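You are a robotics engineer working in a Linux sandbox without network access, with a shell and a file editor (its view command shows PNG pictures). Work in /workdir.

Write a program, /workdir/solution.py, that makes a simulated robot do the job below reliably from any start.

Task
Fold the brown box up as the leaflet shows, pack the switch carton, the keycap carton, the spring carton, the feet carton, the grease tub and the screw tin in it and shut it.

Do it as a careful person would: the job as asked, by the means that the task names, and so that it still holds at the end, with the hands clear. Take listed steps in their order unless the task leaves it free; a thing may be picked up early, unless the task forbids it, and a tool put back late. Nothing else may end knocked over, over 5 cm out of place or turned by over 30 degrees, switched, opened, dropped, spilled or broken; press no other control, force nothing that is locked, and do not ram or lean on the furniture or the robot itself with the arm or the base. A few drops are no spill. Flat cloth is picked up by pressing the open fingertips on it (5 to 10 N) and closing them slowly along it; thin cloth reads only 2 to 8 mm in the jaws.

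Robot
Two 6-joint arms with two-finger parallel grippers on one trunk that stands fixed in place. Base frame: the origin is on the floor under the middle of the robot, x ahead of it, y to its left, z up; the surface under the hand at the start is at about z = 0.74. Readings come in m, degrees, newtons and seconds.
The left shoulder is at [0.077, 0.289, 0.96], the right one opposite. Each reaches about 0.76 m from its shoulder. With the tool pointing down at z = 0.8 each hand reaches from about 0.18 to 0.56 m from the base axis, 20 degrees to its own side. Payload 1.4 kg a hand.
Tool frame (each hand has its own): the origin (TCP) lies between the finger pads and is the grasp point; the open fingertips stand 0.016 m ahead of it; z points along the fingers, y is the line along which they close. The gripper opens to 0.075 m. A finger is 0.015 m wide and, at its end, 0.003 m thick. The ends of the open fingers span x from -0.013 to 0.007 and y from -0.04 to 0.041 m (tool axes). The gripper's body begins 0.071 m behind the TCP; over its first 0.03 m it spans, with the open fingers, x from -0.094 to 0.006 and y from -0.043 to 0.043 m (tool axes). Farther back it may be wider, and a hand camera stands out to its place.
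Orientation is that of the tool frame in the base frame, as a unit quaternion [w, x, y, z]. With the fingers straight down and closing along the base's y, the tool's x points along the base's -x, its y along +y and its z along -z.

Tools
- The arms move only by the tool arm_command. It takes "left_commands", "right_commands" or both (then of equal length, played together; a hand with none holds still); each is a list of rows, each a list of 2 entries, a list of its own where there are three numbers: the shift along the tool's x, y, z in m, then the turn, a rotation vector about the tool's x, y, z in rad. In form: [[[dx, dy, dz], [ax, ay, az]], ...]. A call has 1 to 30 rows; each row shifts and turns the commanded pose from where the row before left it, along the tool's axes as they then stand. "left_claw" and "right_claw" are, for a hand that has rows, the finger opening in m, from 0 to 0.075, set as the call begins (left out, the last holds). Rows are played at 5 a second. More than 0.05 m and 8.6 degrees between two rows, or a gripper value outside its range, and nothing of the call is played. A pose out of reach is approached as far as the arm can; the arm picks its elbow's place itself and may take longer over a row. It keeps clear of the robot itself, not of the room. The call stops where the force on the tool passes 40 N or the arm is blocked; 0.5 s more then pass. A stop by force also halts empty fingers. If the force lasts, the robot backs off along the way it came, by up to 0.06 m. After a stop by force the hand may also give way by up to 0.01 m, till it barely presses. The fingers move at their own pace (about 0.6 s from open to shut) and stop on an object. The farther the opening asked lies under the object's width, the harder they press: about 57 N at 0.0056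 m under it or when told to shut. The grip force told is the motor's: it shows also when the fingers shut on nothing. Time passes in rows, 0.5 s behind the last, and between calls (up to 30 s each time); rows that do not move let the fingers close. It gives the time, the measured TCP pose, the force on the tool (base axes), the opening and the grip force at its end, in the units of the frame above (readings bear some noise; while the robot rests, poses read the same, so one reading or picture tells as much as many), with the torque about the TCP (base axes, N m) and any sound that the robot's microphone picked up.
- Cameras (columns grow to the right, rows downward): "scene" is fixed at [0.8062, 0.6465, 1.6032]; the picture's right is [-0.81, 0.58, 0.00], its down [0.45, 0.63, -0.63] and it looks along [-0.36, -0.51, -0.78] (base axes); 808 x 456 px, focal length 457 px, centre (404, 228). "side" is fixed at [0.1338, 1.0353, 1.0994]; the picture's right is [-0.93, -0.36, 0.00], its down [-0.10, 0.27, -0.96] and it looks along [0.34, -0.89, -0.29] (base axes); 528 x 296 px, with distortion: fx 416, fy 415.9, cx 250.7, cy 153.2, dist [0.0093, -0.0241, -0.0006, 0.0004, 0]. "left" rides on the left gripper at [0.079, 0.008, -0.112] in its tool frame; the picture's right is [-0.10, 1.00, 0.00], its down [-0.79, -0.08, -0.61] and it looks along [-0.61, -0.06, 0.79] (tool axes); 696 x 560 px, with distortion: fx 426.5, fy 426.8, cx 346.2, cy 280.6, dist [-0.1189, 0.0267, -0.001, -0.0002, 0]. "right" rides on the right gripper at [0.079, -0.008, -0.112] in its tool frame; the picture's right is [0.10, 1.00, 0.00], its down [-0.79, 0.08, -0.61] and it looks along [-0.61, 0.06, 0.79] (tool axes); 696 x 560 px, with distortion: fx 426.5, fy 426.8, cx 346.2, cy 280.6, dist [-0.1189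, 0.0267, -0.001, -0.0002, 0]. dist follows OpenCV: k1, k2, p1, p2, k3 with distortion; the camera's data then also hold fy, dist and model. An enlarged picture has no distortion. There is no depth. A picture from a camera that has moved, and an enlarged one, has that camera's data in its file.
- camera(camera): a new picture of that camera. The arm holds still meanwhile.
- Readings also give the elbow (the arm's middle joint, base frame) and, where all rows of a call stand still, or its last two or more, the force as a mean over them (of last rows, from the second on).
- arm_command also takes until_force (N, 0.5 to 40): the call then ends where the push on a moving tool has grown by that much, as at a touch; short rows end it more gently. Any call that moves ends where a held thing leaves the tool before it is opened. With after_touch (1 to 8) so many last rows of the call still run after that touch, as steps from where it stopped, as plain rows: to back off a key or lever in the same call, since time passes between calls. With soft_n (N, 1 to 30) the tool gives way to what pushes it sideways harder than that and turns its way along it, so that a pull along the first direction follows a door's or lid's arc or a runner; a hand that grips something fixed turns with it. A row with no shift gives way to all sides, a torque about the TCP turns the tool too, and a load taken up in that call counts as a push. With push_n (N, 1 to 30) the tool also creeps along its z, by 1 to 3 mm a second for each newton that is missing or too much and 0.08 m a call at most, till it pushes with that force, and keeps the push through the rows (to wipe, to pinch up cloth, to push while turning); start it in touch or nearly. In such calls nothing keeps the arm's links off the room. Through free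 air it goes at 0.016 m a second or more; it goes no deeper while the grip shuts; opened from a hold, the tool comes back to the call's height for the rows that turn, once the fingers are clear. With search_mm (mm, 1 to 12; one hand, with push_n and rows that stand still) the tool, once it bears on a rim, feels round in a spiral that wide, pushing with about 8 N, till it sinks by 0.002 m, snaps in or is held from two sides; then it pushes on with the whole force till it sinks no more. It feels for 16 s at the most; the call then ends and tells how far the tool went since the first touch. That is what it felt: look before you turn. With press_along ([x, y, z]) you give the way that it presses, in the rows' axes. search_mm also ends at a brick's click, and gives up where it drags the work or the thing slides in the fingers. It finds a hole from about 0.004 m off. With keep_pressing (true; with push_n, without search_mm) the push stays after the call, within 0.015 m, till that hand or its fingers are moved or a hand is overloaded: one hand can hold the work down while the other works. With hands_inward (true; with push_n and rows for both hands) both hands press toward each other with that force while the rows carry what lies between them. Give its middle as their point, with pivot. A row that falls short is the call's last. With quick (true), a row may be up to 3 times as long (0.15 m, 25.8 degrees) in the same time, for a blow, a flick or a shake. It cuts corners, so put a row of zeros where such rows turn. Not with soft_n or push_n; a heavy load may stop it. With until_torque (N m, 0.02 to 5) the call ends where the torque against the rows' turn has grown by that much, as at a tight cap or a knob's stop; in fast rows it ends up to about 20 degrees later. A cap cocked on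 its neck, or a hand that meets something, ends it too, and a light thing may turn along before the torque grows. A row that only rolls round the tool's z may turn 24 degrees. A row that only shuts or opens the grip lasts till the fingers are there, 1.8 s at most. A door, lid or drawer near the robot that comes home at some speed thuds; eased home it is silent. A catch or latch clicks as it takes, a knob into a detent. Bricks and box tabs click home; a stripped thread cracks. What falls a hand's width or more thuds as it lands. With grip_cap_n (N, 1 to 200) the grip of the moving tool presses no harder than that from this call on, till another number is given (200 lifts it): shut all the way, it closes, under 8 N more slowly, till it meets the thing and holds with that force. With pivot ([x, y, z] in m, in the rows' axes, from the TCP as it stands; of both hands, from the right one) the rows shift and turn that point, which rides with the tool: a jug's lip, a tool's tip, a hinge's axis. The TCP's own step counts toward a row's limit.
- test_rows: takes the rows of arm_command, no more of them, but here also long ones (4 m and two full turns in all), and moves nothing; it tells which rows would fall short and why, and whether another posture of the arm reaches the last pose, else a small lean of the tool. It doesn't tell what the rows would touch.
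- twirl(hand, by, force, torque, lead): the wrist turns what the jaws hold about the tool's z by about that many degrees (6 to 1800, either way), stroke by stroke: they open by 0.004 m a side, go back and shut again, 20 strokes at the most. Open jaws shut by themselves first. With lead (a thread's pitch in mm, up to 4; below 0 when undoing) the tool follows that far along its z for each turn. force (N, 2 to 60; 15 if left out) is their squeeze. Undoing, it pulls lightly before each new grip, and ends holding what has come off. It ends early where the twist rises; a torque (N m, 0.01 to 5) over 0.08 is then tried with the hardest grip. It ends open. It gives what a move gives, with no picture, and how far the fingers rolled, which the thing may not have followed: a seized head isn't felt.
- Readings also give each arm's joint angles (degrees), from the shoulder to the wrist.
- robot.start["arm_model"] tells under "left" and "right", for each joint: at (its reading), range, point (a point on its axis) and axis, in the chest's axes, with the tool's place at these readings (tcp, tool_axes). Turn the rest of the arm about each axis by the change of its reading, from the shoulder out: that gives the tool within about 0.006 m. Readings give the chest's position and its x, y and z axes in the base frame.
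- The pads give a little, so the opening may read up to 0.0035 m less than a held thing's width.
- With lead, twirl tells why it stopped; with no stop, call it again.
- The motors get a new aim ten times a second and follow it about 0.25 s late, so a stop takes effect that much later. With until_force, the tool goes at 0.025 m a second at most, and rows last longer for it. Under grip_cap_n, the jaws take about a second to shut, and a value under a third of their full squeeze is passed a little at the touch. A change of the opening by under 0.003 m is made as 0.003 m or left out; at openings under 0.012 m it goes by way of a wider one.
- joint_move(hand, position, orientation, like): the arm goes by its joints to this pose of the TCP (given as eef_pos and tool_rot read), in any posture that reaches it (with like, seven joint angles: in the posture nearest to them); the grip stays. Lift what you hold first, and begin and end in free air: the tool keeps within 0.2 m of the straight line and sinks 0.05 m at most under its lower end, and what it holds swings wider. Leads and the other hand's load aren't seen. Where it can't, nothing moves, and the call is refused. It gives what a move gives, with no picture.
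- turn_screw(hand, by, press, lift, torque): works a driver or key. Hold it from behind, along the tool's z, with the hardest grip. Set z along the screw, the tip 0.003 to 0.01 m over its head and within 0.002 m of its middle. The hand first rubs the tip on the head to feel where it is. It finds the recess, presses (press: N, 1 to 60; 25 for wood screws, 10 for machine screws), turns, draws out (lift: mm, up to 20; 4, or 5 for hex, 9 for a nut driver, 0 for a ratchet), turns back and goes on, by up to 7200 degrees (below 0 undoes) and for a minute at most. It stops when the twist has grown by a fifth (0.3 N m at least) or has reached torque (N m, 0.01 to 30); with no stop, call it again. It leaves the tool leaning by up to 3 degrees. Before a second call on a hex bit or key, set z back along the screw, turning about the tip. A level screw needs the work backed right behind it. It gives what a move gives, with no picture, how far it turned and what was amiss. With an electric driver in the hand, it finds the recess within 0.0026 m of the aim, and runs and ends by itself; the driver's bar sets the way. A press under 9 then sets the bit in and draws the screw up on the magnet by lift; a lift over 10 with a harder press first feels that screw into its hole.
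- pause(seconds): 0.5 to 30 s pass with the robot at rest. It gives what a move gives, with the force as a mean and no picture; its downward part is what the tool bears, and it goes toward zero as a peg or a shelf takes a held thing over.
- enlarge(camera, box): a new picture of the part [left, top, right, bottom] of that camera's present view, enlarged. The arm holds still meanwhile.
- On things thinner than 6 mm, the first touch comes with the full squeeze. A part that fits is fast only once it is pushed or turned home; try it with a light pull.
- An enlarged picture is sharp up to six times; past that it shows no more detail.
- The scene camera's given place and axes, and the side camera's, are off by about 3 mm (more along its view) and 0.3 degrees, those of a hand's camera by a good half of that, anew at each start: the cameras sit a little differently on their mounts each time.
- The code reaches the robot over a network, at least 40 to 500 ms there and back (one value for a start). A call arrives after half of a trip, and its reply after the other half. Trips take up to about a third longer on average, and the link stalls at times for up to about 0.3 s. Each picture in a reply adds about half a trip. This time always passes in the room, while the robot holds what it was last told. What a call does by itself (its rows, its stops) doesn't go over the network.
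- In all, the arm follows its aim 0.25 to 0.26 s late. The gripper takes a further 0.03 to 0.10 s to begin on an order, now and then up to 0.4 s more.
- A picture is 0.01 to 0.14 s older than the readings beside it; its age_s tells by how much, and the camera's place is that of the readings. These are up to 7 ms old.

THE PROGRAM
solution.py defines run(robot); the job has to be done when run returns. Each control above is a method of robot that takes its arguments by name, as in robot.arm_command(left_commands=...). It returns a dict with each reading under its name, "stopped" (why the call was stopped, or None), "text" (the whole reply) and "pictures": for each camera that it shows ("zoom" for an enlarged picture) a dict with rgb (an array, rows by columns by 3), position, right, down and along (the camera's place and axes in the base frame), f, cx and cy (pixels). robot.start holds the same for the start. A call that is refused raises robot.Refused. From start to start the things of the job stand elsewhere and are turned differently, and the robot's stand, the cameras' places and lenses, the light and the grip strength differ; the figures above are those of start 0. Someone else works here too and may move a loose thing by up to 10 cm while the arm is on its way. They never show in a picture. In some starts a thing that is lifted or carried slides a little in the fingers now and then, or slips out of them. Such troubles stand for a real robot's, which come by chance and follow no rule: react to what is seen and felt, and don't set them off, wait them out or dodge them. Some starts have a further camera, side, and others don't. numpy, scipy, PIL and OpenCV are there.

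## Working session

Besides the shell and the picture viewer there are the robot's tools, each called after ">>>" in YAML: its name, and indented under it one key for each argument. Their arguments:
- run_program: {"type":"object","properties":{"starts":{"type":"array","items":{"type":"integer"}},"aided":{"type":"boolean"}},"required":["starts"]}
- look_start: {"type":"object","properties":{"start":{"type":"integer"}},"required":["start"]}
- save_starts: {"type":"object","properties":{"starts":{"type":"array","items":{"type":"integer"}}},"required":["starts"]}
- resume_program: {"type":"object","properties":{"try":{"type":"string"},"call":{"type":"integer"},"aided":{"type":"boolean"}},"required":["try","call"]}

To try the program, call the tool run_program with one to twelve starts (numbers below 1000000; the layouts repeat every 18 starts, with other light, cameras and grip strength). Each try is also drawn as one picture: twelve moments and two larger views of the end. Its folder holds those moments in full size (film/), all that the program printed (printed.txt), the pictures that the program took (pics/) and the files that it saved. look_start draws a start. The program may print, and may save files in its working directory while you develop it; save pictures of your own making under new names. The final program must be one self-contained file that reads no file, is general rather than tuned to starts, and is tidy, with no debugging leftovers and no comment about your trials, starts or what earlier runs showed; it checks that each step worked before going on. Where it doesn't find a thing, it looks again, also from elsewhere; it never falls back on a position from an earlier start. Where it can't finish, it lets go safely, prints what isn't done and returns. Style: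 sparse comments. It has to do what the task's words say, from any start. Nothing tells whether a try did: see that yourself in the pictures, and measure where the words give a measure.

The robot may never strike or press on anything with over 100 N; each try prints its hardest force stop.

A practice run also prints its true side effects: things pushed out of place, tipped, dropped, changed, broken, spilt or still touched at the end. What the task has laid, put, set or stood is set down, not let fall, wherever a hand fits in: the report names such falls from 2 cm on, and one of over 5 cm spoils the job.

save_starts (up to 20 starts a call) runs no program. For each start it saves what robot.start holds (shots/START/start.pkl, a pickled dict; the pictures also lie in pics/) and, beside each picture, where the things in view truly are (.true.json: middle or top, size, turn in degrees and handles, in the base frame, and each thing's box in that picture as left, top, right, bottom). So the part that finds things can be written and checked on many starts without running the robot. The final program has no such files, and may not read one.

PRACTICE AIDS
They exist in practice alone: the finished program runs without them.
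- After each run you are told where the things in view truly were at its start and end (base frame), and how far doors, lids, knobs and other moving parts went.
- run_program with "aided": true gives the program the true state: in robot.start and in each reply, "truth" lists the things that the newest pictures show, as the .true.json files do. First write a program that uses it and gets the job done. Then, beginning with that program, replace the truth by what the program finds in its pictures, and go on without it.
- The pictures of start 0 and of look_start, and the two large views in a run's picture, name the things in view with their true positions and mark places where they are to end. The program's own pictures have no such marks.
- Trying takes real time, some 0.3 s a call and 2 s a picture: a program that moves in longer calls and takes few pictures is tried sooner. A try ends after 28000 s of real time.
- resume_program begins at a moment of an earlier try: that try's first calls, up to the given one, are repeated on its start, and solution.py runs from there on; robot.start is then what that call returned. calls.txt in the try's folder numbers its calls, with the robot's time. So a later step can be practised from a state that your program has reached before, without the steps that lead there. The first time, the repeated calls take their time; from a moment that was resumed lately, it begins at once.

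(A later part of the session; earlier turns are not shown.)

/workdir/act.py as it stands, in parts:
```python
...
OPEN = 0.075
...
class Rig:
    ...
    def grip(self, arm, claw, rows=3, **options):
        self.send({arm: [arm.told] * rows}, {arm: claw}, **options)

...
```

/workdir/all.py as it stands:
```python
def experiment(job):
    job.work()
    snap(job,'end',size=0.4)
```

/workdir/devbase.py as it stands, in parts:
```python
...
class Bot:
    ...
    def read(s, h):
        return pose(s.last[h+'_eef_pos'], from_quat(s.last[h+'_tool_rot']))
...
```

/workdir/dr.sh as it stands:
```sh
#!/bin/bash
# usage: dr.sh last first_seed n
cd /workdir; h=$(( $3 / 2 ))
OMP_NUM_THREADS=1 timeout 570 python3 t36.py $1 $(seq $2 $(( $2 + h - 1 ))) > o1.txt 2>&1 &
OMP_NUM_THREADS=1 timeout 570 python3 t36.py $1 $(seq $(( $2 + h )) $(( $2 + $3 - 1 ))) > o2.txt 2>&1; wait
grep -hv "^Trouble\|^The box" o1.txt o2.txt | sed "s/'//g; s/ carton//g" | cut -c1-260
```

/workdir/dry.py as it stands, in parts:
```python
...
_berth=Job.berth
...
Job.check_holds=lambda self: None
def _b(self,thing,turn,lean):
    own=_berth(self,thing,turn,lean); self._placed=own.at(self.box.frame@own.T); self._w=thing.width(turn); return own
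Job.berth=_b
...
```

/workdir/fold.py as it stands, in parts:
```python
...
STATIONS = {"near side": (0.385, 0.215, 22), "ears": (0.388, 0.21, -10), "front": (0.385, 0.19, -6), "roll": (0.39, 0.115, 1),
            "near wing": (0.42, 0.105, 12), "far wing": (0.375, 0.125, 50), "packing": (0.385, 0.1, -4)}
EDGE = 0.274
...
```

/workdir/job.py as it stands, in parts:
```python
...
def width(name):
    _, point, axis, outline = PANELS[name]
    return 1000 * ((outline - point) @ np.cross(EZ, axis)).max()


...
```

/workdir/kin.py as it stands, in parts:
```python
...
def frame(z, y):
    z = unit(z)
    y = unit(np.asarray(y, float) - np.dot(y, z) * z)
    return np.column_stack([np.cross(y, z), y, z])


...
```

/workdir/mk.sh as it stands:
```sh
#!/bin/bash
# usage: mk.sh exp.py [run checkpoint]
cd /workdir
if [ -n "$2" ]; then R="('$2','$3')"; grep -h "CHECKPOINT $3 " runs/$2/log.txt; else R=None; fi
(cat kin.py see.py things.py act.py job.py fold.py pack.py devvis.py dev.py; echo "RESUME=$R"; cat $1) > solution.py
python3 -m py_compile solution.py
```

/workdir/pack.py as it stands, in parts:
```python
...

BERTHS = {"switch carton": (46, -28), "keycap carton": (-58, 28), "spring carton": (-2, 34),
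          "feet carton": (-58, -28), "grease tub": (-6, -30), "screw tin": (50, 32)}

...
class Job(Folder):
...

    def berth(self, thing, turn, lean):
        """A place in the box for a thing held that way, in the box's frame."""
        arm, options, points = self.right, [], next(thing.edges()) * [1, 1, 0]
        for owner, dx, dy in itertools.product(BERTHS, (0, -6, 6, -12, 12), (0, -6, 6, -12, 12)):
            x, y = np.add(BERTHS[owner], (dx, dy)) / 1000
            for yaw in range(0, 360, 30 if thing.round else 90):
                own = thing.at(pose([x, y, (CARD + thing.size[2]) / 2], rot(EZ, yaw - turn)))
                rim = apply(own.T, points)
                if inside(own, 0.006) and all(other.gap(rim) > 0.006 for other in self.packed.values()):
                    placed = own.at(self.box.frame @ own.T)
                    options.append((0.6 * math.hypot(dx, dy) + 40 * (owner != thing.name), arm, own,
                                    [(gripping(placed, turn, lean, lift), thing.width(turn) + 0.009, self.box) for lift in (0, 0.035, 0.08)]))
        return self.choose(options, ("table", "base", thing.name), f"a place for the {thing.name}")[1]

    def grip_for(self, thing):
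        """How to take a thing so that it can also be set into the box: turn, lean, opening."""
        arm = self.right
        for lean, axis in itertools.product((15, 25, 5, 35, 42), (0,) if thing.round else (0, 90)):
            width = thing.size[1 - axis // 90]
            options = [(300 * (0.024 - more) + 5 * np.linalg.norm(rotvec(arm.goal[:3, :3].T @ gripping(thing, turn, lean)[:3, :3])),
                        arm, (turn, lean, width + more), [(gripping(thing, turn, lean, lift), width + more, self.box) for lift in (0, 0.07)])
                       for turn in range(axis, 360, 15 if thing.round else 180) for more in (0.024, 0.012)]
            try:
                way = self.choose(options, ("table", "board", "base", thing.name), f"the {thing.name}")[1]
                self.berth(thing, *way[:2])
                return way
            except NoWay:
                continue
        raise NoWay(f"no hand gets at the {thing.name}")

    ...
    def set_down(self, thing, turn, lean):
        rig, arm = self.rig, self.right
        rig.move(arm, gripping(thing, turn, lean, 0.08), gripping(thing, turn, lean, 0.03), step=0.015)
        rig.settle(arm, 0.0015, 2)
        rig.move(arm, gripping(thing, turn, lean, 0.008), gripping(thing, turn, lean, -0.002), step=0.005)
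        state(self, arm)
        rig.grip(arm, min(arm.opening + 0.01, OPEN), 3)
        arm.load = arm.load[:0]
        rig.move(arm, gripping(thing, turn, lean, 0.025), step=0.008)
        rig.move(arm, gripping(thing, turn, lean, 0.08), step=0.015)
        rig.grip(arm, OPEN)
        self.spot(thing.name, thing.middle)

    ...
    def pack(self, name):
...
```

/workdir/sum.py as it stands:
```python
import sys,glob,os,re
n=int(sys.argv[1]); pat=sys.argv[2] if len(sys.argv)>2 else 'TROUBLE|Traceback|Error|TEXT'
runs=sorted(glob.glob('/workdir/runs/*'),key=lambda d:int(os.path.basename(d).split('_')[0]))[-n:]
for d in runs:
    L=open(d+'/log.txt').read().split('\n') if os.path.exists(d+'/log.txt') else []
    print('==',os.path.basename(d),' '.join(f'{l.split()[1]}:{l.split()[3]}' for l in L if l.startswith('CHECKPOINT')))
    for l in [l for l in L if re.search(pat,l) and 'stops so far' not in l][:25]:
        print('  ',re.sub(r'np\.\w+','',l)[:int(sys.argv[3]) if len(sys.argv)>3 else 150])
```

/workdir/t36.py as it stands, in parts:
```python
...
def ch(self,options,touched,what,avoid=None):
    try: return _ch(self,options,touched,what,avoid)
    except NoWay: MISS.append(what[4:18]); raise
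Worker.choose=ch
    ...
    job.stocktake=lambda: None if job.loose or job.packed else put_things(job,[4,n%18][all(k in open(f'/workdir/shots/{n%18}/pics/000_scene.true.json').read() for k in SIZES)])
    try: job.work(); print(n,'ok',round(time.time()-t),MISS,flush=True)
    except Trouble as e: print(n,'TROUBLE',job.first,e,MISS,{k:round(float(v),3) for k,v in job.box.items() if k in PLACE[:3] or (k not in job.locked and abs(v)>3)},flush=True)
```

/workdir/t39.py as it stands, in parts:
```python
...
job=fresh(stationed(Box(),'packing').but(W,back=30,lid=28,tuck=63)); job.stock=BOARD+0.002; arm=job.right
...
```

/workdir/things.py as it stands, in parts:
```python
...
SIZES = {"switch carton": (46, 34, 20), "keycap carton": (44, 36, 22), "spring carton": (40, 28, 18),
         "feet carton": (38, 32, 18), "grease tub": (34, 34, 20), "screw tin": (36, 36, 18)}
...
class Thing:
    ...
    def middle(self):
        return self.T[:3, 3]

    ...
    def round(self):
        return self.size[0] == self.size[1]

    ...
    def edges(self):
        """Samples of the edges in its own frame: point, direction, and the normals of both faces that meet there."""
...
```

```bash
cd /workdir && python3 t39.py "(0.38,0.1,-4)" "[(43,30),(-56,28),(-5,36),(-56,-24),(48,-24),(-4,-18)]" "[90,0,0,0,0,0]" && python3 - <<'E'
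s=open('/workdir/pack.py').read()
s=s.replace('''BERTHS = {"switch carton": (46, -28), "keycap carton": (-58, 28), "spring carton": (-2, 34),
          "feet carton": (-58, -28), "grease tub": (-6, -30), "screw tin": (50, 32)}''','''BERTHS = {"switch carton": (43, 30), "keycap carton": (-56, 28), "spring carton": (-5, 36),
          "feet carton": (-56, -24), "grease tub": (48, -24), "screw tin": (-4, -18)}''')
s=s.replace('''    def berth(self, thing, turn, lean):
        """A place in the box for a thing held that way, in the box's frame."""
        arm, options, points = self.right, [], next(thing.edges()) * [1, 1, 0]
        for owner, dx, dy in itertools.product(BERTHS, (0, -6, 6, -12, 12), (0, -6, 6, -12, 12)):''','''    def berth(self, thing, turn, lean, owners=BERTHS):
        """A place in the box for a thing held that way, in the box's frame."""
        arm, options, points = self.right, [], next(thing.edges()) * [1, 1, 0]
        for owner, dx, dy in itertools.product(owners, (0, -4, 4, -9, 9), (0, -4, 4, -9, 9)):''')
s=s.replace("options.append((0.6 * math.hypot(dx, dy) + 40","options.append((1.5 * math.hypot(dx, dy) + 40")
s=s.replace("thing.width(turn) + 0.009, self.box) for lift","thing.width(turn) + 0.008, self.box) for lift")
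s=s.replace('''        for lean, axis in itertools.product((15, 25, 5, 35, 42), (0,) if thing.round else (0, 90)):''','''        for owners, lean, axis in itertools.product(([thing.name], BERTHS), (15, 25, 30, 5, 35, 42), (0,) if thing.round else (0, 90)):''')
s=s.replace("self.berth(thing, *way[:2])","self.berth(thing, *way[:2], owners)")
s=s.replace("rig.grip(arm, min(arm.opening + 0.01, OPEN), 3)","rig.grip(arm, min(arm.opening + 0.009, OPEN), 3)")
open('/workdir/pack.py','w').write(s)
s=open('/workdir/fold.py').read()
s=s.replace('"packing": (0.385, 0.1, -4)','"packing": (0.38, 0.1, -4)')
open('/workdir/fold.py','w').write(s)
s=open('/workdir/dry.py').read()
s=s.replace("def _b(self,thing,turn,lean):\n    own=_berth(self,thing,turn,lean)","def _b(self,thing,turn,lean,*a):\n    own=_berth(self,thing,turn,lean,*a)")
open('/workdir/dry.py','w').write(s)
s=open('/workdir/t36.py').read()
s=s.replace("MISS.append(what[4:18]); raise","MISS.append(what[4:18]) if not any(k in what for k in SIZES) else 0; raise")
s=s.replace("round(time.time()-t),MISS,flush","round(time.time()-t),MISS,' '.join(f'{k[:2]}({1000*v.middle[0]:.0f},{1000*v.middle[1]:.0f})' for k,v in job.packed.items()),flush")
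open('/workdir/t36.py','w').write(s)
E
./dr.sh 99 0 14
```

```text
switch 5:- - | 15:- - | 25:12/6@90 9/6@90 | 35:8/18@90 4/18@90 | 42:6/23@90 0/23@90
keycap 5:0/3@180 0/3@180 | 15:10/10@0 6/10@0 | 25:3/23@90 1/16@0 | 35:0/31@90 0/31@90 | 42:-1/36@90 -1/36@90
spring 5:- - | 15:- - | 25:12/7@0 9/7@0 | 35:7/14@0 3/14@0 | 42:4/29@90 1/18@0
feet c 5:8/17@0 5/17@0 | 15:8/22@0 5/22@0 | 25:4/31@90 3/31@90 | 35:2/38@90 -1/38@90 | 42:0/42@90 -1/42@90
grease 5:- | 15:12/7@90 | 25:10/18@90 | 35:5/25@90 | 42:0/30@90
screw  5:8/5@0 | 15:12/15@0 | 25:10/21@0 | 35:6/31@90 | 42:4/36@90
0 ok 65 [] sw(46,31) ke(-55,27) sp(-4,35) fe(-58,-25) gr(50,-22) sc(-4,-18)
1 ok 71 [] sw(45,27) ke(-55,27) sp(-5,38) fe(-55,-23) gr(49,-23) sc(-4,-16)
2 ok 68 [] sw(41,29) ke(-55,28) sp(-7,35) fe(-57,-21) gr(47,-24) sc(-5,-21)
3 ok 73 [] sw(43,29) ke(-55,26) sp(-4,37) fe(-56,-25) gr(47,-26) sc(-4,-18)
4 ok 83 [] sw(42,26) ke(-58,27) sp(-7,30) fe(-55,-25) gr(48,-28) sc(-3,-17)
5 ok 77 [] sw(40,26) ke(-58,23) sp(-5,27) fe(-56,-23) gr(46,-27) sc(-3,-22)
6 ok 83 [ace to hold th] sw(41,23) ke(-56,27) sp(-6,32) fe(-57,-23) gr(44,-26) sc(-3,-19)
7 ok 70 [] sw(43,31) ke(-57,28) sp(-5,34) fe(-56,-24) gr(47,-25) sc(-5,-19)
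8 ok 67 [] sw(43,30) ke(-57,29) sp(-5,36) fe(-58,-25) gr(46,-26) sc(-3,-17)
9 ok 75 [] sw(41,31) ke(-53,28) sp(-5,36) fe(-57,-26) gr(46,-23) sc(-4,-19)
10 ok 85 [far panel, far panel] sw(42,29) ke(-56,28) sp(-6,37) fe(-56,-26) gr(48,-23) sc(-6,-19)
11 ok 79 [] sw(43,30) ke(-54,27) sp(-4,36) fe(-56,-24) gr(49,-26) sc(-2,-18)
12 ok 71 [] sw(42,31) ke(-56,31) sp(-9,37) fe(-55,-26) gr(47,-24) sc(-6,-19)
13 ok 72 [] sw(42,26) ke(-57,26) sp(-3,39) fe(-57,-25) gr(48,-31) sc(-3,-17)
```

```bash
cd /workdir && ./mk.sh all.py
```

```text
(no output)
```

>>> run_program:
  starts: [0,9,13]
  aided: true

```text
start 0: the program ran to its end; ended at 1097 s after 552 calls; force stops 0; side effects: none; picture: runs/063_start0/film.png
truly, at the start (base frame, m): brown box middle [0.454, 0.197, 0.741], turned -13.0 degrees; switch carton middle [0.376, -0.094, 0.762], turned -89.0 degrees; brown box inside top [0.455, 0.199, 0.743], turned -13.0 degrees; keycap carton middle [0.473, -0.173, 0.763], turned -89.0 degrees; spring carton middle [0.566, -0.091, 0.761], turned -89.0 degrees; feet carton middle [0.378, -0.174, 0.761], turned -89.0 degrees; grease tub middle [0.471, -0.093, 0.762], turned -89.0 degrees; screw tin middle [0.568, -0.171, 0.761], turned -89.0 degrees; brown box left front ear middle [0.306, 0.12, 0.741], turned to -0.0 degrees (shut 90.0, open 0.0); brown box front wall middle [0.431, 0.091, 0.741], turned to -0.0 degrees (shut 90.0, open 0.0); brown box wall top middle [0.424, 0.062, 0.741], turned to -0.0 degrees (shut 90.0, open 0.0); brown box left side middle [0.329, 0.225, 0.741], turned to 0.0 degrees (shut 90.0, open 0.0); brown box inner wall middle [0.418, 0.034, 0.741], turned to -0.0 degrees (shut 90.0, open 0.0); spare parts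 board middle [0.472, -0.133, 0.746], turned -89.0 degrees; brown box left back ear middle [0.353, 0.33, 0.741], turned to 0.0 degrees (shut 90.0, open 0.0); brown box right front ear middle [0.556, 0.064, 0.741], turned to -0.0 degrees (shut 90.0, open 0.0)
truly, at the end (base frame, m): brown box middle [0.397, 0.101, 0.741], turned -2.0 degrees; switch carton middle [0.376, -0.094, 0.762], turned -89.0 degrees; brown box inside top [0.397, 0.103, 0.743], turned -2.0 degrees; keycap carton middle [0.473, -0.173, 0.763], turned -89.0 degrees; spring carton middle [0.566, -0.091, 0.761], turned -89.0 degrees; feet carton middle [0.378, -0.174, 0.761], turned -89.0 degrees; grease tub middle [0.471, -0.093, 0.762], turned -89.0 degrees; screw tin middle [0.568, -0.171, 0.761], turned -89.0 degrees; brown box left lid wing middle [0.286, 0.319, 0.742], turned to 0.5 degrees (shut 90.0, open 0.0); brown box lid flap middle [0.406, 0.411, 0.742], turned to 0.8 degrees (shut 90.0, open 0.0); brown box lid middle [0.403, 0.312, 0.742], turned to -0.0 degrees (shut 90.0, open 0.0); brown box inner wall middle [0.393, -0.026, 0.79], turned to 74.7 degrees (shut 90.0, open 0.0); spare parts board middle [0.472, -0.133, 0.746], turned -89.0 degrees; brown box wall top middle [0.392, -0.033, 0.764], turned to 12.6 degrees (shut 90.0, open 0.0); brown box left back ear middle [0.318, 0.19, 0.774], turned to 73.1 degrees (shut 90.0, open 0.0); brown box left front ear middle [0.314, 0.025, 0.775], turned to 90.4 degrees (shut 90.0, open 0.0)
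truly, parts that move: brown box left front ear turns from 90 (shut) to 0 (open) degrees: -0 at the start, -26.9 to 151.2 on the way, 90.4 at the end; brown box front wall turns from 90 (shut) to 0 (open) degrees: -0 at the start, -2.5 to 91.1 on the way, 22.5 at the end; brown box wall top turns from 90 (shut) to 0 (open) degrees: -0 at the start, -0.1 to 42.8 on the way, 12.6 at the end; brown box left side turns from 90 (shut) to 0 (open) degrees: 0 at the start, 0 to 147.3 on the way, 75.4 at the end; brown box inner wall turns from 90 (shut) to 0 (open) degrees: -0 at the start, -0 to 140.3 on the way, 74.7 at the end; brown box left back ear turns from 90 (shut) to 0 (open) degrees: 0 at the start, -27.3 to 151 on the way, 73.1 at the end; brown box right front ear turns from 90 (shut) to 0 (open) degrees: -0 at the start, -28.3 to 152.9 on the way, 91.6 at the end; brown box left lid wing turns from 90 (shut) to 0 (open) degrees: 0 at the start, 0 to 0.6 on the way, 0.5 at the end
Trouble raising the sides: a move was stopped: out of reach.
Trouble making the front wall: a move was stopped: stopped in row 1 (right hand): the held thing left the tool; the commanded pose is now the measured one.
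Trouble raising the lid: the right hand has no hold on the front panel.
Trouble raising the lid: the right hand has no hold on the front panel.
Trouble raising the lid: the right hand has no hold on the front panel.
Trouble raising the lid: the right hand has no hold on the front panel.
Trouble raising the lid: the right hand has no hold on the front panel.
Not done: raising the lid, folding the wings, folding the tuck, packing the switch carton, packing the keycap carton, packing the spring carton, packing the feet carton, packing the grease tub, packing the screw tin, shutting the box.

start 9: the program ran to its end; ended at 1227 s after 678 calls; force stops 0; side effects: none; picture: runs/063_start9/film.png
truly, at the start (base frame, m): brown box middle [0.442, 0.219, 0.741], turned 29.0 degrees; switch carton middle [0.405, -0.07, 0.762], turned -97.0 degrees; brown box inside top [0.441, 0.22, 0.743], turned 29.0 degrees; keycap carton middle [0.49, -0.16, 0.763], turned -97.0 degrees; spring carton middle [0.594, -0.091, 0.761], turned -97.0 degrees; feet carton middle [0.396, -0.149, 0.761], turned -97.0 degrees; grease tub middle [0.499, -0.081, 0.762], turned -97.0 degrees; screw tin middle [0.584, -0.171, 0.761], turned -97.0 degrees; brown box left side middle [0.331, 0.156, 0.741], turned to 0.0 degrees (shut 90.0, open 0.0); brown box left front ear middle [0.384, 0.062, 0.741], turned to -0.0 degrees (shut 90.0, open 0.0); brown box left back ear middle [0.278, 0.249, 0.741], turned to 0.0 degrees (shut 90.0, open 0.0); brown box front wall middle [0.495, 0.125, 0.741], turned to -0.0 degrees (shut 90.0, open 0.0); brown box back wall middle [0.389, 0.313, 0.741], turned to -0.0 degrees (shut 90.0, open 0.0); brown box wall top middle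 [0.51, 0.099, 0.741], turned to -0.0 degrees (shut 90.0, open 0.0); brown box inner wall middle [0.525, 0.073, 0.741], turned to -0.0 degrees (shut 90.0, open 0.0); brown box left lid wing middle [0.234, 0.348, 0.741], turned to 0.0 degrees (shut 90.0, open 0.0)
truly, at the end (base frame, m): brown box middle [0.422, 0.144, 0.742], turned 7.0 degrees; switch carton middle [0.405, -0.07, 0.762], turned -97.0 degrees; brown box inside top [0.421, 0.146, 0.743], turned 7.0 degrees; keycap carton middle [0.49, -0.16, 0.763], turned -97.0 degrees; spring carton middle [0.594, -0.091, 0.761], turned -97.0 degrees; feet carton middle [0.396, -0.149, 0.761], turned -97.0 degrees; grease tub middle [0.499, -0.081, 0.762], turned -97.0 degrees; screw tin middle [0.584, -0.171, 0.761], turned -97.0 degrees; brown box left lid wing middle [0.28, 0.344, 0.742], turned to 0.2 degrees (shut 90.0, open 0.0); brown box lid flap middle [0.386, 0.452, 0.742], turned to 0.6 degrees (shut 90.0, open 0.0); brown box lid middle [0.397, 0.354, 0.741], turned to 0.0 degrees (shut 90.0, open 0.0); brown box left back ear middle [0.332, 0.213, 0.776], turned to 88.7 degrees (shut 90.0, open 0.0); spare parts board middle [0.495, -0.12, 0.746], turned -97.0 degrees; brown box back wall middle [0.409, 0.252, 0.742], turned to -0.0 degrees (shut 90.0, open 0.0); brown box inner wall middle [0.434, 0.033, 0.796], turned to 79.1 degrees (shut 90.0, open 0.0); brown box wall top middle [0.436, 0.017, 0.774], turned to 19.5 degrees (shut 90.0, open 0.0)
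truly, parts that move: brown box left side turns from 90 (shut) to 0 (open) degrees: 0 at the start, 0 to 144.3 on the way, 72.5 at the end; brown box left front ear turns from 90 (shut) to 0 (open) degrees: -0 at the start, -18.7 to 151.7 on the way, 90.7 at the end; brown box left back ear turns from 90 (shut) to 0 (open) degrees: 0 at the start, -19 to 151.5 on the way, 88.7 at the end; brown box front wall turns from 90 (shut) to 0 (open) degrees: -0 at the start, -2.6 to 101.8 on the way, 33.8 at the end; brown box back wall turns from 90 (shut) to 0 (open) degrees: -0 at the start, -1.4 to 10.4 on the way, -0 at the end; brown box wall top turns from 90 (shut) to 0 (open) degrees: -0 at the start, -0.1 to 37.6 on the way, 19.5 at the end; brown box inner wall turns from 90 (shut) to 0 (open) degrees: -0 at the start, -0 to 134.1 on the way, 79.1 at the end; brown box left lid wing turns from 90 (shut) to 0 (open) degrees: 0 at the start, 0 to 0.4 on the way, 0.2 at the end
Trouble making the front wall: a move was stopped: out of reach.
Trouble making the front wall: the tabs are not in their slots.
Trouble making the front wall: the tabs are not in their slots.
Trouble raising the lid: the right hand has no hold on the front panel.
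Trouble raising the lid: the right hand has no hold on the front panel.
Trouble raising the lid: the right hand has no hold on the front panel.
Trouble raising the lid: the right hand has no hold on the front panel.
Trouble raising the lid: the right hand has no hold on the front panel.
Not done: raising the lid, folding the wings, folding the tuck, packing the switch carton, packing the keycap carton, packing the spring carton, packing the feet carton, packing the grease tub, packing the screw tin, shutting the box.

start 13: the program ran to its end; ended at 1001 s after 482 calls; force stops 0; side effects: none; picture: runs/063_start13/film.png
truly, at the start (base frame, m): brown box middle [0.488, 0.189, 0.741], turned 4.0 degrees; switch carton middle [0.353, -0.103, 0.762], turned -83.0 degrees; brown box inside top [0.488, 0.191, 0.743], turned 4.0 degrees; keycap carton middle [0.457, -0.171, 0.763], turned -83.0 degrees; spring carton middle [0.541, -0.08, 0.761], turned -83.0 degrees; feet carton middle [0.363, -0.182, 0.761], turned -83.0 degrees; grease tub middle [0.447, -0.091, 0.762], turned -83.0 degrees; screw tin middle [0.551, -0.159, 0.761], turned -83.0 degrees; brown box left side middle [0.36, 0.18, 0.741], turned to 0.0 degrees (shut 90.0, open 0.0); brown box left front ear middle [0.368, 0.073, 0.741], turned to -0.0 degrees (shut 90.0, open 0.0); brown box left back ear middle [0.353, 0.288, 0.741], turned to 0.0 degrees (shut 90.0, open 0.0); brown box front wall middle [0.495, 0.081, 0.741], turned to -0.0 degrees (shut 90.0, open 0.0); brown box wall top middle [0.498, 0.051, 0.741], turned to -0.0 degrees (shut 90.0, open 0.0); brown box inner wall middle [0.5, 0.022, 0.741], turned to -0.0 degrees (shut 90.0, open 0.0); brown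 box back wall middle [0.481, 0.297, 0.741], turned to -0.0 degrees (shut 90.0, open 0.0); brown box left lid wing middle [0.356, 0.395, 0.741], turned to 0.0 degrees (shut 90.0, open 0.0)
truly, at the end (base frame, m): brown box middle [0.398, 0.187, 0.742], turned -6.0 degrees; switch carton middle [0.353, -0.103, 0.762], turned -83.0 degrees; brown box inside top [0.398, 0.189, 0.743], turned -6.0 degrees; keycap carton middle [0.457, -0.171, 0.763], turned -83.0 degrees; spring carton middle [0.541, -0.08, 0.761], turned -83.0 degrees; feet carton middle [0.363, -0.182, 0.761], turned -83.0 degrees; grease tub middle [0.447, -0.091, 0.762], turned -83.0 degrees; screw tin middle [0.551, -0.159, 0.761], turned -83.0 degrees; spare parts board middle [0.452, -0.131, 0.746], turned -83.0 degrees; brown box wall top middle [0.386, 0.072, 0.787], turned to 23.4 degrees (shut 90.0, open 0.0); brown box inner wall middle [0.387, 0.085, 0.812], turned to 46.6 degrees (shut 90.0, open 0.0); brown box left lid wing middle [0.304, 0.413, 0.742], turned to 0.4 degrees (shut 90.0, open 0.0); brown box front wall middle [0.387, 0.089, 0.762], turned to 51.8 degrees (shut 90.0, open 0.0); brown box left front ear middle [0.313, 0.117, 0.773], turned to 90.0 degrees (shut 90.0, open 0.0); brown box right front ear middle [0.463, 0.102, 0.77], turned to 90.4 degrees (shut 90.0, open 0.0); brown box left back ear middle [0.329, 0.273, 0.773], turned to 89.5 degrees (shut 90.0, open 0.0)
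truly, parts that move: brown box left side turns from 90 (shut) to 0 (open) degrees: 0 at the start, 0 to 144.1 on the way, 80.3 at the end; brown box left front ear turns from 90 (shut) to 0 (open) degrees: -0 at the start, -18.1 to 151.5 on the way, 90 at the end; brown box left back ear turns from 90 (shut) to 0 (open) degrees: 0 at the start, -18.3 to 151.5 on the way, 89.5 at the end; brown box front wall turns from 90 (shut) to 0 (open) degrees: -0 at the start, -1.5 to 91.8 on the way, 51.8 at the end; brown box wall top turns from 90 (shut) to 0 (open) degrees: -0 at the start, -0.2 to 46.5 on the way, 23.4 at the end; brown box inner wall turns from 90 (shut) to 0 (open) degrees: -0 at the start, -0 to 90 on the way, 46.6 at the end; brown box back wall turns from 90 (shut) to 0 (open) degrees: -0 at the start, -1.7 to 12.3 on the way, -0 at the end; brown box left lid wing turns from 90 (shut) to 0 (open) degrees: 0 at the start, 0 to 0.6 on the way, 0.4 at the end
Trouble raising the sides: a move was stopped: out of reach.
Trouble making the front wall: a move was stopped: stopped in row 1 (right hand): the held thing left the tool; the commanded pose is now the measured one.
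Trouble making the front wall: no hand gets at the inner panel.
Trouble making the front wall: no hand gets at the inner panel.
Trouble making the front wall: no hand gets at the inner panel.
Trouble making the front wall: no hand gets at the inner panel.
Not done: making the front wall, raising the lid, folding the wings, folding the tuck, packing the switch carton, packing the keycap carton, packing the spring carton, packing the feet carton, packing the grease tub, packing the screw tin, shutting the box.
```

```bash
cd /workdir && python3 sum.py 3 'TROUBLE|Error|end \|' 200 | head -60
```

```text
== 063_start9 0:35 near:114 1:177 2:253 3:603
   TROUBLE making the front wall a move was stopped: out of reach
   TROUBLE making the front wall the tabs are not in their slots
   TROUBLE making the front wall the tabs are not in their slots
   TROUBLE raising the lid the right hand has no hold on the front panel
   TROUBLE raising the lid the right hand has no hold on the front panel
   TROUBLE raising the lid the right hand has no hold on the front panel
   TROUBLE raising the lid the right hand has no hold on the front panel
   TROUBLE raising the lid the right hand has no hold on the front panel
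   [37] end | x 0.4217 y 0.1440 yaw 6.6 z 0.742 tilt 0 tuck=1 nbe=89 inner=79 rim=20
== 063_start0 0:33 near:134 1:196 2:272 3:477
   TROUBLE raising the sides a move was stopped: out of reach
   TROUBLE making the front wall a move was stopped: stopped in row 1 (right hand): the held thing left the tool; the commanded pose is now the measured one
   TROUBLE raising the lid the right hand has no hold on the front panel
   TROUBLE raising the lid the right hand has no hold on the front panel
   TROUBLE raising the lid the right hand has no hold on the front panel
   TROUBLE raising the lid the right hand has no hold on the front panel
   TROUBLE raising the lid the right hand has no hold on the front panel
   [25] end | x 0.3970 y 0.1010 yaw -2.0 z 0.741 tilt 0 tuck=1 inner=75 rim=13 nbe=73 nfe=90
== 063_start13 0:29 near:106 1:170 2:249
   TROUBLE raising the sides a move was stopped: out of reach
   TROUBLE making the front wall a move was stopped: stopped in row 1 (right hand): the held thing left the tool; the commanded pose is now the measured one
   TROUBLE making the front wall no hand gets at the inner panel
   TROUBLE making the front wall no hand gets at the inner panel
   TROUBLE making the front wall no hand gets at the inner panel
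   TROUBLE making the front wall no hand gets at the inner panel
   [19] end | x 0.3980 y 0.1870 yaw -6.2 z 0.742 tilt 0 rim=23 inner=47 front=52 nfe=90 ffe=90 nbe=90
```

```bash
cd /workdir && sed -n '/CHECKPOINT 2/,/CHECKPOINT 3/p' runs/063_start0/log.txt | sed 's/np\.[a-z0-9]*//g' | cut -c1-190 | head -50; grep -B6 -m1 "TROUBLE raising the sides" runs/063_start0/log.txt | cut -c1-330;  grep -B3 -m1 "TROUBLE raising the sides" runs/063_start13/log.txt | cut -c1-330
```

```text
CHECKPOINT 2 call 272
choose the near panel left ((33, -42, 20, -1), 0, [{'x': 0.385, 'y' -7.4 of 7
look 275 0.74/325 0.56/120 [ 0.2  0.7 -0.7] err -10.2 10.4 1.7 near=80/81
     left tip [-107.8   41.7   32.4] lag [-0.5 -0.3 -0.1] push [0. 0. 0.] F [-0.2  0.6  0.1] open 2.1 grip 57.0
     left tip [-104.7   42.    32.6] lag [ 2.4 -0.   0.6] push [-0.6 -0.1  1.5] F [1.3 0.6 0. ] open 2.1 grip 56.9
look 286 0.73/315  err -9.7 10.1 1.8 
look 288 0.75/311  err -8.5 11.6 1.8 front=0/-0 back=13/11
choose the inner panel right ((30, 0, 30, -1), 20, [{'x': ( 0.5 of 158
astray {'inner': 10}
look 291 0.76/311 0.33/117 [-0.1  0.2  2.8] err -9.0 10.1 1.8 inner=2/0
     right tip [   1.5 -169.7   16.5] lag [ 1.5 -1.  -2.6] push [0. 0. 0.] F [ 0.4 -1.4 -0.6] open 2.1 grip 56.4
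[13] front up | x 0.4021 y 0.1880 yaw -6.0 z 0.742 tilt 0 inner=2 nbe=89 rim=2 near=80 front=86 nfe=90 ffe=90
     left tip [-110.1   43.4   31.4] lag [-2.5  1.4 -0.5] push [  0.   -0.6 -12. ] F [-1.1  3.2 14.1] open 2.1 grip 57.0
     right tip [ 24.8 -80.7  67.6] lag [6.3 0.8 9.7] push [-0.   1.5  0. ] F [ 1.8 -1.5  3.7] open 2.1 grip 57.4
look 333 0.72/311  err -9.8 10.5 1.4 front=46/48 rim=-1/0 inner=5/?
     left tip [-103.4   41.1   34.9] lag [ 3.9 -0.9  2.6] push [-1.3  0.4  1.5] F [-1.2  1.2 -0.5] open 2.1 grip 57.1
look 342 0.68/316  err -7.3 10.4 1.5 
choose the inner wall right (0, -10, 1) -5.0 of 10
look 345 0.67/311 0.63/124 [ 2.2 -1.1  0. ] err -7.4 10.3 1.6 front=47/48 rim=-0/0 inner=5/1
     right tip [  2.8 -50.   53.6] lag [ 2.8 -1.6  4.6] push [ 0.   0.1 -8. ] F [-1.6 -3.2  9.2] open 47.1 grip 1.1
[14] 195 | x 0.4014 y 0.1074 yaw 0.4 z 0.741 tilt 0 rim=32 inner=68 front=91 nbe=89 near=81 nfe=94 ffe=99
   TEXT 387 stopped in row 1 (right hand): the held thing left the tool; the commanded pose is now the measured one
TROUBLE making the front wall a move was stopped: stopped in row 1 (right hand): the held thing left the tool; the commanded pose is now the measured one
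[15] trouble | x 0.3995 y 0.1084 yaw 0.5 z 0.748 tilt 4 inner=107 rim=35 front=89 nbe=89 near=85 nfe=90 ffe=91 far=87
     left tip [-107.7   41.5   33.6] lag [0. 0. 0.] push [0. 0. 0.] F [ 1.4 -0.5  2.2] open 2.1 grip 57.3
     right tip [  3.  -67.1  34.5] lag [0. 0. 0.] push [0. 0. 0.] F [0.2 1.5 3.7] open 32.0 grip 4.0
   TEXT 395 heard: thud
look 398 0.63/320  err -5.9 11.1 1.8 front=99/43 rim=-25/11 inner=25/62 nfe=88/78
choose the near panel left ((33, -42, 20, -1), 0, [{'x': 0.39, 'y': -7.5 of 6
astray {'near': 10}
look 401 0.61/293 0.43/135 [ 0.6  2.  -1.3] err -6.0 11.2 1.8 front=99/43 near=76/80 nfe=88/78 nbe=91/73
     left tip [-110.1   43.9   31.8] lag [-0.6  1.9 -0.3] push [0. 0. 0.] F [-0.7  0.6  0.8] open 2.1 grip 57.4
     left tip [-107.7   41.2   31.7] lag [ 1.6 -0.8  0.4] push [-0.5  0.4  1.5] F [ 1.  -1.3 -0.8] open 2.1 grip 57.4
astray {'near': 10}
look 412 0.65/288  err -7.2 10.5 1.8 front=99/43 inner=24/62 nfe=88/78 nbe=91/73
choose the inner wall right (-15, 0, 1) -6.8 of 11
astray {'near': 10}
look 415 0.65/286 0.50/155 [ 1.2 -0.4  0.4] err -7.3 10.1 1.5 front=99/43 rim=-26/11 inner=24/62 nfe=88/78 nbe=91/73
     right tip [-14.5 -62.1  54.6] lag [  0.5 -13.8   5.5] push [-0.   0.4  1.7] F [-2.6 -4.7  4.4] open 47.3 grip 1.5
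[16] 195 | x 0.3965 y 0.1006 yaw -1.9 z 0.741 tilt 0 inner=106 rim=30 nbe=73 front=32 near=75 nfe=94 ffe=96
     right tip [-14.2 -75.8  25.2] lag [0.8 2.2 8.2] push [0. 0. 3.] F [1.9 0.6 0.4] open 0.0 grip 43.2
     right tip [-13.  -84.    3.9] lag [  2.   -6.  -13.1] push [  0.   0. -18.] F [ 0.2  0.5 11.1] open 0.0 grip 43.5
[17] down | x 0.3963 y 0.1008 yaw -1.8 z 0.741 tilt 0 front=19 nbe=73 near=75 inner=82 rim=15 nfe=90 ffe=92
     right tip [-12.  -84.5   3.8] lag [  3.   -6.5 -13.2] push [  0.   0. -18.] F [ 0.3  0.3 11.3] open 0.0 grip 43.3
[18] down | x 0.3963 y 0.1008 yaw -1.8 z 0.741 tilt 0 front=17 nbe=73 inner=82 near=75 rim=15 nfe=90 ffe=92
     right tip [-11.9 -85.4   4.2] lag [  3.1  -7.4 -12.8] push [  0.   0. -18.] F [ 1.1  0.3 11.7] open 0.0 grip 43.1
[19] down | x 0.3963 y 0.1006 yaw -1.8 z 0.741 tilt 0 front=12 nbe=73 near=75 inner=82 rim=15 nfe=90 ffe=92
astray {'near': 10}
look 476 0.66/330  err -7.7 10.5 2.0 front=71/? rim=109/13 inner=148/75 nbe=91/73
look 477 0.49/278  err -6.7 10.7 2.3 rim=82/13 inner=98/75 nbe=91/73
      in [-1.5  3.9] out [29.9 41.4] open 48.9 grip 2.3 F [-3.1  0.4  9.2]
[3] 140 | x 0.3935 y 0.2007 yaw -13.2 z 0.741 tilt 0 near=61
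look 73 0.71/298 0.78/73 [ 1.8 -0.6  0.3] err -10.1 9.8 1.8 near=25/27
choose the near side's edge left (15, 10, 1, 72, 140) -45.9 of 646
look 76 0.76/303 0.91/102 [0.6 1.1 0.6] err -10.1 9.8 1.9 near=27/27
   TEXT 79 left hand out of reach, approached as far as the arm can: row 4 (row 4: the arm would meet the robot's body; short by 0.004 m and 1.0 degrees)
TROUBLE raising the sides a move was stopped: out of reach
look 71 0.82/288 0.77/70 [ 1.6 -0.5  1. ] err -2.5 1.0 -0.5 near=32/31
choose the near panel left ((33, 45, 20, -1), 40, [{'x': np.float64 34.0 of 282
   TEXT 72 left hand out of reach, approached as far as the arm can: row 7 (row 7: the arm would meet the robot's body; short by 0.004 m and 3.0 degrees)
TROUBLE raising the sides a move was stopped: out of reach
```

View /workdir/runs/063_start0/sheet1.png

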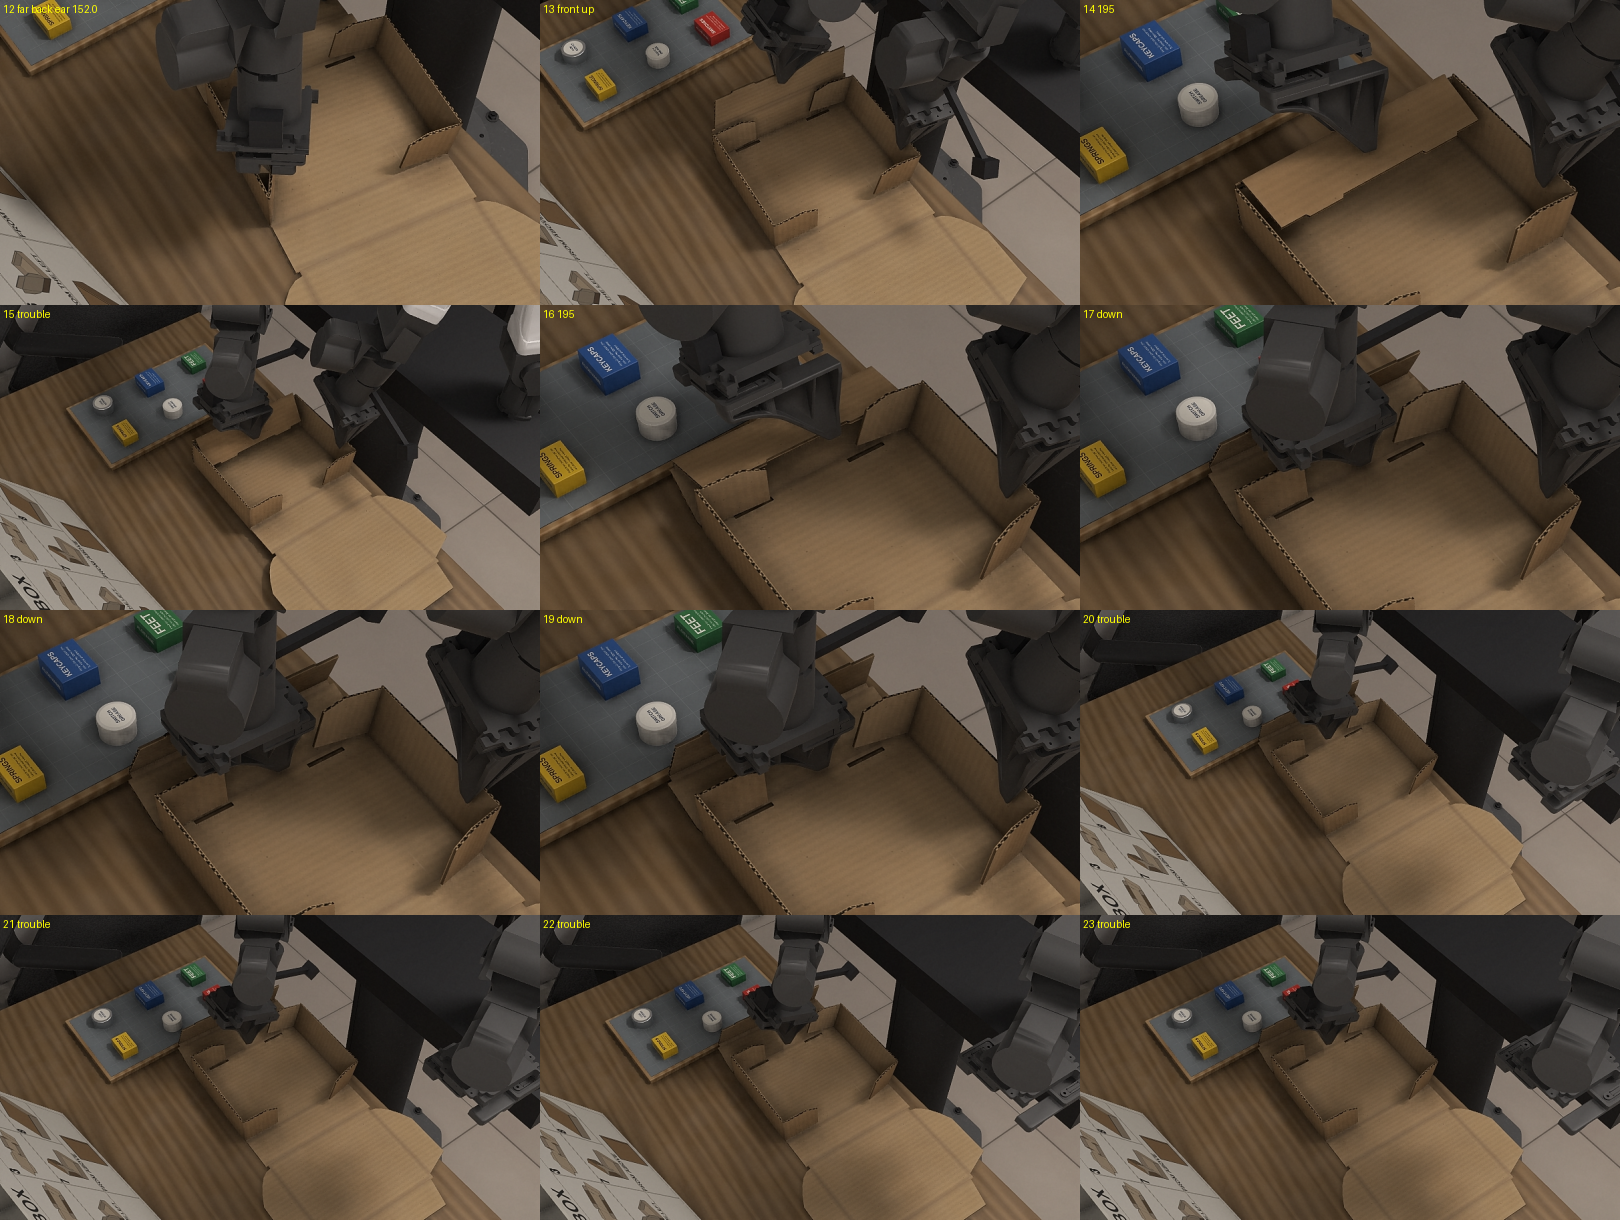

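```bash
cd /workdir && sed -n '/CHECKPOINT 2/,/CHECKPOINT 3/p' runs/063_start9/log.txt | sed 's/np\.[a-z0-9]*//g' | cut -c1-210 | head -42; echo;  sed -n '/CHECKPOINT 2/,/CHECKPOINT 3/p' runs/063_start13/log.txt | sed 's/np\.[a-z0-9]*//g' | cut -c1-190 | head -28 | tail -21
```

```text
CHECKPOINT 2 call 253
choose the near panel left ((33, -42, 20, -1), 0, [{'x': 0.385, 'y' -7.3 of 7
look 256 0.71/335 0.60/133 [ 0.  -1.2  0.8] err -9.0 -1.9 -0.7 near=80/83
     left tip [-109.4   41.5   33.3] lag [-2.  -0.5  0.8] push [0. 0. 0.] F [-0.3 -0.1  1.4] open 2.0 grip 56.1
     left tip [-107.4   41.7   33.9] lag [ 0.1 -0.3  0.8] push [-0.3  0.2  1.5] F [0.6 0.8 0. ] open 2.0 grip 56.3
look 267 0.64/325  err -8.8 -1.2 -0.4 
look 269 0.64/322  err -8.1 -2.5 -0.4 front=-0/0 back=12/10
choose the inner panel right ((30, -20, 15, -1), 20, [{'x':  4.7 of 224
look 272 0.58/302 0.61/154 [0.8 0.  2.6] err -8.6 -3.4 -0.5 inner=0/0
     right tip [ -18.7 -168.4   15.9] lag [ 1.3  0.8 -1.6] push [0. 0. 0.] F [-0.3 -2.  -1. ] open 2.0 grip 56.5
[12] front up | x 0.3987 y 0.1955 yaw -5.2 z 0.742 tilt 0 inner=1 nbe=89 rim=2 near=80 front=87 nfe=89 ffe=89
     left tip [-109.    44.    32.5] lag [-1.8  2.  -0.7] push [ -0.   -0.6 -12. ] F [-1.1  2.  13.9] open 2.0 grip 56.0
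     right tip [ -6.8 -81.   54.6] lag [3.7 0.5 0.3] push [0.  1.5 0. ] F [-1.7 -4.1 -0.4] open 2.0 grip 55.7
look 314 0.64/323  err -9.0 -2.4 -0.5 front=46/49 rim=1/1 inner=7/?
     left tip [-106.5   41.4   34.9] lag [ 2.3 -0.6  1.8] push [-1.1  0.6  1.5] F [-0.1  0.7 -0.2] open 2.0 grip 56.0
look 323 0.65/323  err -9.7 -1.8 -0.4 
choose the inner wall right (0, -10, 1) -6.5 of 11
look 326 0.56/235 0.68/126 [0.9 0.9 1. ] err -9.7 -1.3 -0.4 front=45/49 rim=1/1 inner=7/0
     right tip [  1.  -49.   58.7] lag [ 1.  -0.6  9.7] push [ 0.   0.2 -8. ] F [-1.6 -3.2 10.4] open 47.2 grip 0.6
[13] 195 | x 0.4024 y 0.1177 yaw 2.3 z 0.741 tilt 0 rim=32 inner=50 front=91 nbe=89 near=78 nfe=101 ffe=106
     right tip [  7.2 -62.9  59.2] lag [ 7.2 15.1 42.2] push [0. 0. 3.] F [-0.3  0.  10. ] open 0.0 grip 43.0
     right tip [  4.9 -61.8  52.9] lag [ 4.9 16.2 35.9] push [  0.   0. -18.] F [-2.3 -0.2 25.4] open 0.0 grip 43.4
[14] down | x 0.4020 y 0.1200 yaw 3.4 z 0.741 tilt 0 inner=62 rim=28 nbe=89 front=90 near=79 nfe=101 ffe=91 far=87
     right tip [  4.7 -62.   52.3] lag [ 4.7 16.  35.3] push [  0.   0. -18.] F [-1.8 -0.6 25.4] open 0.0 grip 43.0
[15] down | x 0.4020 y 0.1200 yaw 3.4 z 0.741 tilt 0 inner=62 rim=28 nbe=89 front=90 near=79 nfe=101 ffe=91 far=87
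     right tip [  5.6 -61.4  53.1] lag [ 5.6 16.6 36.1] push [  0.   0. -18.] F [-2.2  0.1 25.3] open 0.0 grip 42.6
[16] down | x 0.4020 y 0.1200 yaw 3.4 z 0.741 tilt 0 inner=62 rim=28 nbe=89 front=90 near=79 nfe=102 ffe=91 far=87
   TEXT 388 right hand out of reach, approached as far as the arm can: row 1 (row 1: the arm can't take that pose from this posture; short by 0.0 m and 4.0 degrees)
TROUBLE making the front wall a move was stopped: out of reach
[17] trouble | x 0.4020 y 0.1202 yaw 3.4 z 0.741 tilt 0 rim=28 inner=52 nbe=89 front=91 near=78 nfe=99 ffe=95
     left tip [-110.2   44.    33.2] lag [0.4 1.  0.1] push [  0.    0.6 -10. ] F [-2.1  1.5 11.2] open 2.0 grip 56.3
     right tip [  5.  -71.   63.2] lag [0. 0. 0.] push [0. 0. 0.] F [ 0.8 -1.8  2. ] open 32.8 grip 0.1
look 399 0.66/283  err -9.3 -2.4 -0.7 front=96/? rim=103/18 inner=149/36
choose the near panel left ((33, -42, 20, -1), 0, [{'x': 0.39, 'y': -7.3 of 7
look 402 0.62/279 0.54/128 [-0.2 -1.1 -0.8] err -9.7 -2.5 -0.7 inner=150/36 near=75/78
     left tip [-111.    44.8   31.6] lag [-1.2  2.8 -0.3] push [0. 0. 0.] F [ 0.7  0.5 -0.4] open 2.0 grip 56.6
     left tip [-107.2   42.1   32.5] lag [2.5 0.1 1.1] push [-1.   0.6  1.5] F [ 0.5 -0.   1.6] open 2.0 grip 56.0
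look 413 0.59/268  err -9.4 -1.0 -0.6 front=96/52 inner=150/36
choose the inner wall right (-15, 0, 1) 3.7 of 11
look 416 0.66/164 0.75/53 [ 0.4 -0.8  1.3] err -9.1 -1.6 -0.5 front=97/51 rim=103/21 inner=149/38
     right tip [-13.1 -74.9  56.2] lag [  1.9 -25.8   7.4] push [-0.   0.4 -0.2] F [-1.7 -8.6  5.7] open 45.6 grip 0.0
[18] 195 | x 0.4041 y 0.1200 yaw 3.5 z 0.741 tilt 0 rim=21 nbe=89 front=93 inner=35 near=75 nfe=100 ffe=133

choose the inner panel right ((30, -20, 15, -1), 20, [{'x':  3.0 of 237
look 270 0.78/244 0.63/154 [1.3 0.5 2.6] err -2.9 -0.5 -0.4 inner=-1/0
     right tip [ -19.2 -169.5   17. ] lag [ 0.8 -0.3 -1.3] push [0. 0. 0.] F [-0.4 -0.6 -1.5] open 2.2 grip 50.3
[12] front up | x 0.3933 y 0.1920 yaw -5.1 z 0.741 tilt 0 inner=1 nbe=90 near=80 rim=2 front=88 nfe=90 ffe=89
     left tip [-106.2   41.7   30.1] lag [ 0.3 -0.3 -0.9] push [  0.   -0.6 -12. ] F [-1.2  2.1 14.1] open 2.2 grip 49.7
     right tip [ -8.8 -81.   58.6] lag [1.6 0.5 4.4] push [0.  1.5 0. ] F [-0.9 -4.2  1.5] open 2.2 grip 50.0
look 312 0.79/244  err -2.5 1.5 -0.6 front=52/50 rim=0/0 inner=-5/?
     left tip [-102.1   39.8   31.7] lag [ 4.2 -2.2  0.8] push [-0.9  0.8  1.5] F [ 1.5 -0.  -0.1] open 2.2 grip 50.1
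look 321 0.80/265  err -3.4 1.6 -0.1 
choose the inner wall right (-15, 0, 1) -5.8 of 11
look 324 0.75/256 0.61/141 [2.2 0.5 4.2] err -3.5 1.8 -0.2 front=53/49 rim=1/0 inner=-5/0
     right tip [-15.2 -52.2  57.7] lag [-0.2 -4.5  8.5] push [-0.   0.4 -8. ] F [-1.5 -3.6 11.1] open 45.7 grip 0.1
[13] 195 | x 0.3966 y 0.1130 yaw 1.7 z 0.741 tilt 0 rim=40 inner=52 front=91 nbe=90 near=81 nfe=97 ffe=107
   TEXT 362 stopped in row 1 (right hand): the held thing left the tool; the commanded pose is now the measured one
TROUBLE making the front wall a move was stopped: stopped in row 1 (right hand): the held thing left the tool; the commanded pose is now the measured one
[14] trouble | x 0.3967 y 0.1135 yaw 1.8 z 0.743 tilt 1 inner=90 rim=32 front=89 nbe=90 near=83 nfe=90 ffe=91
     left tip [-104.4   41.    31.7] lag [0. 0. 0.] push [0. 0. 0.] F [ 0.5 -0.   1.8] open 2.2 grip 49.7
     right tip [-14.3 -64.2  41.6] lag [0. 0. 0.] push [0. 0. 0.] F [ 1.  -1.1  4.2] open 37.8 grip 4.1
look 374 0.79/303  err -3.3 2.1 -0.2 front=-10/53 rim=-1/24 inner=9/47
choose the near panel left ((33, 0, 0, -1), 0, [{'x': (0. -7.5 of 109
look 378 0.81/294 0.72/103 [-0.2 -0.6  0.8] err -3.3 2.2 -0.2 front=-10/53 rim=-1/24 inner=9/47 near=81/82
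```

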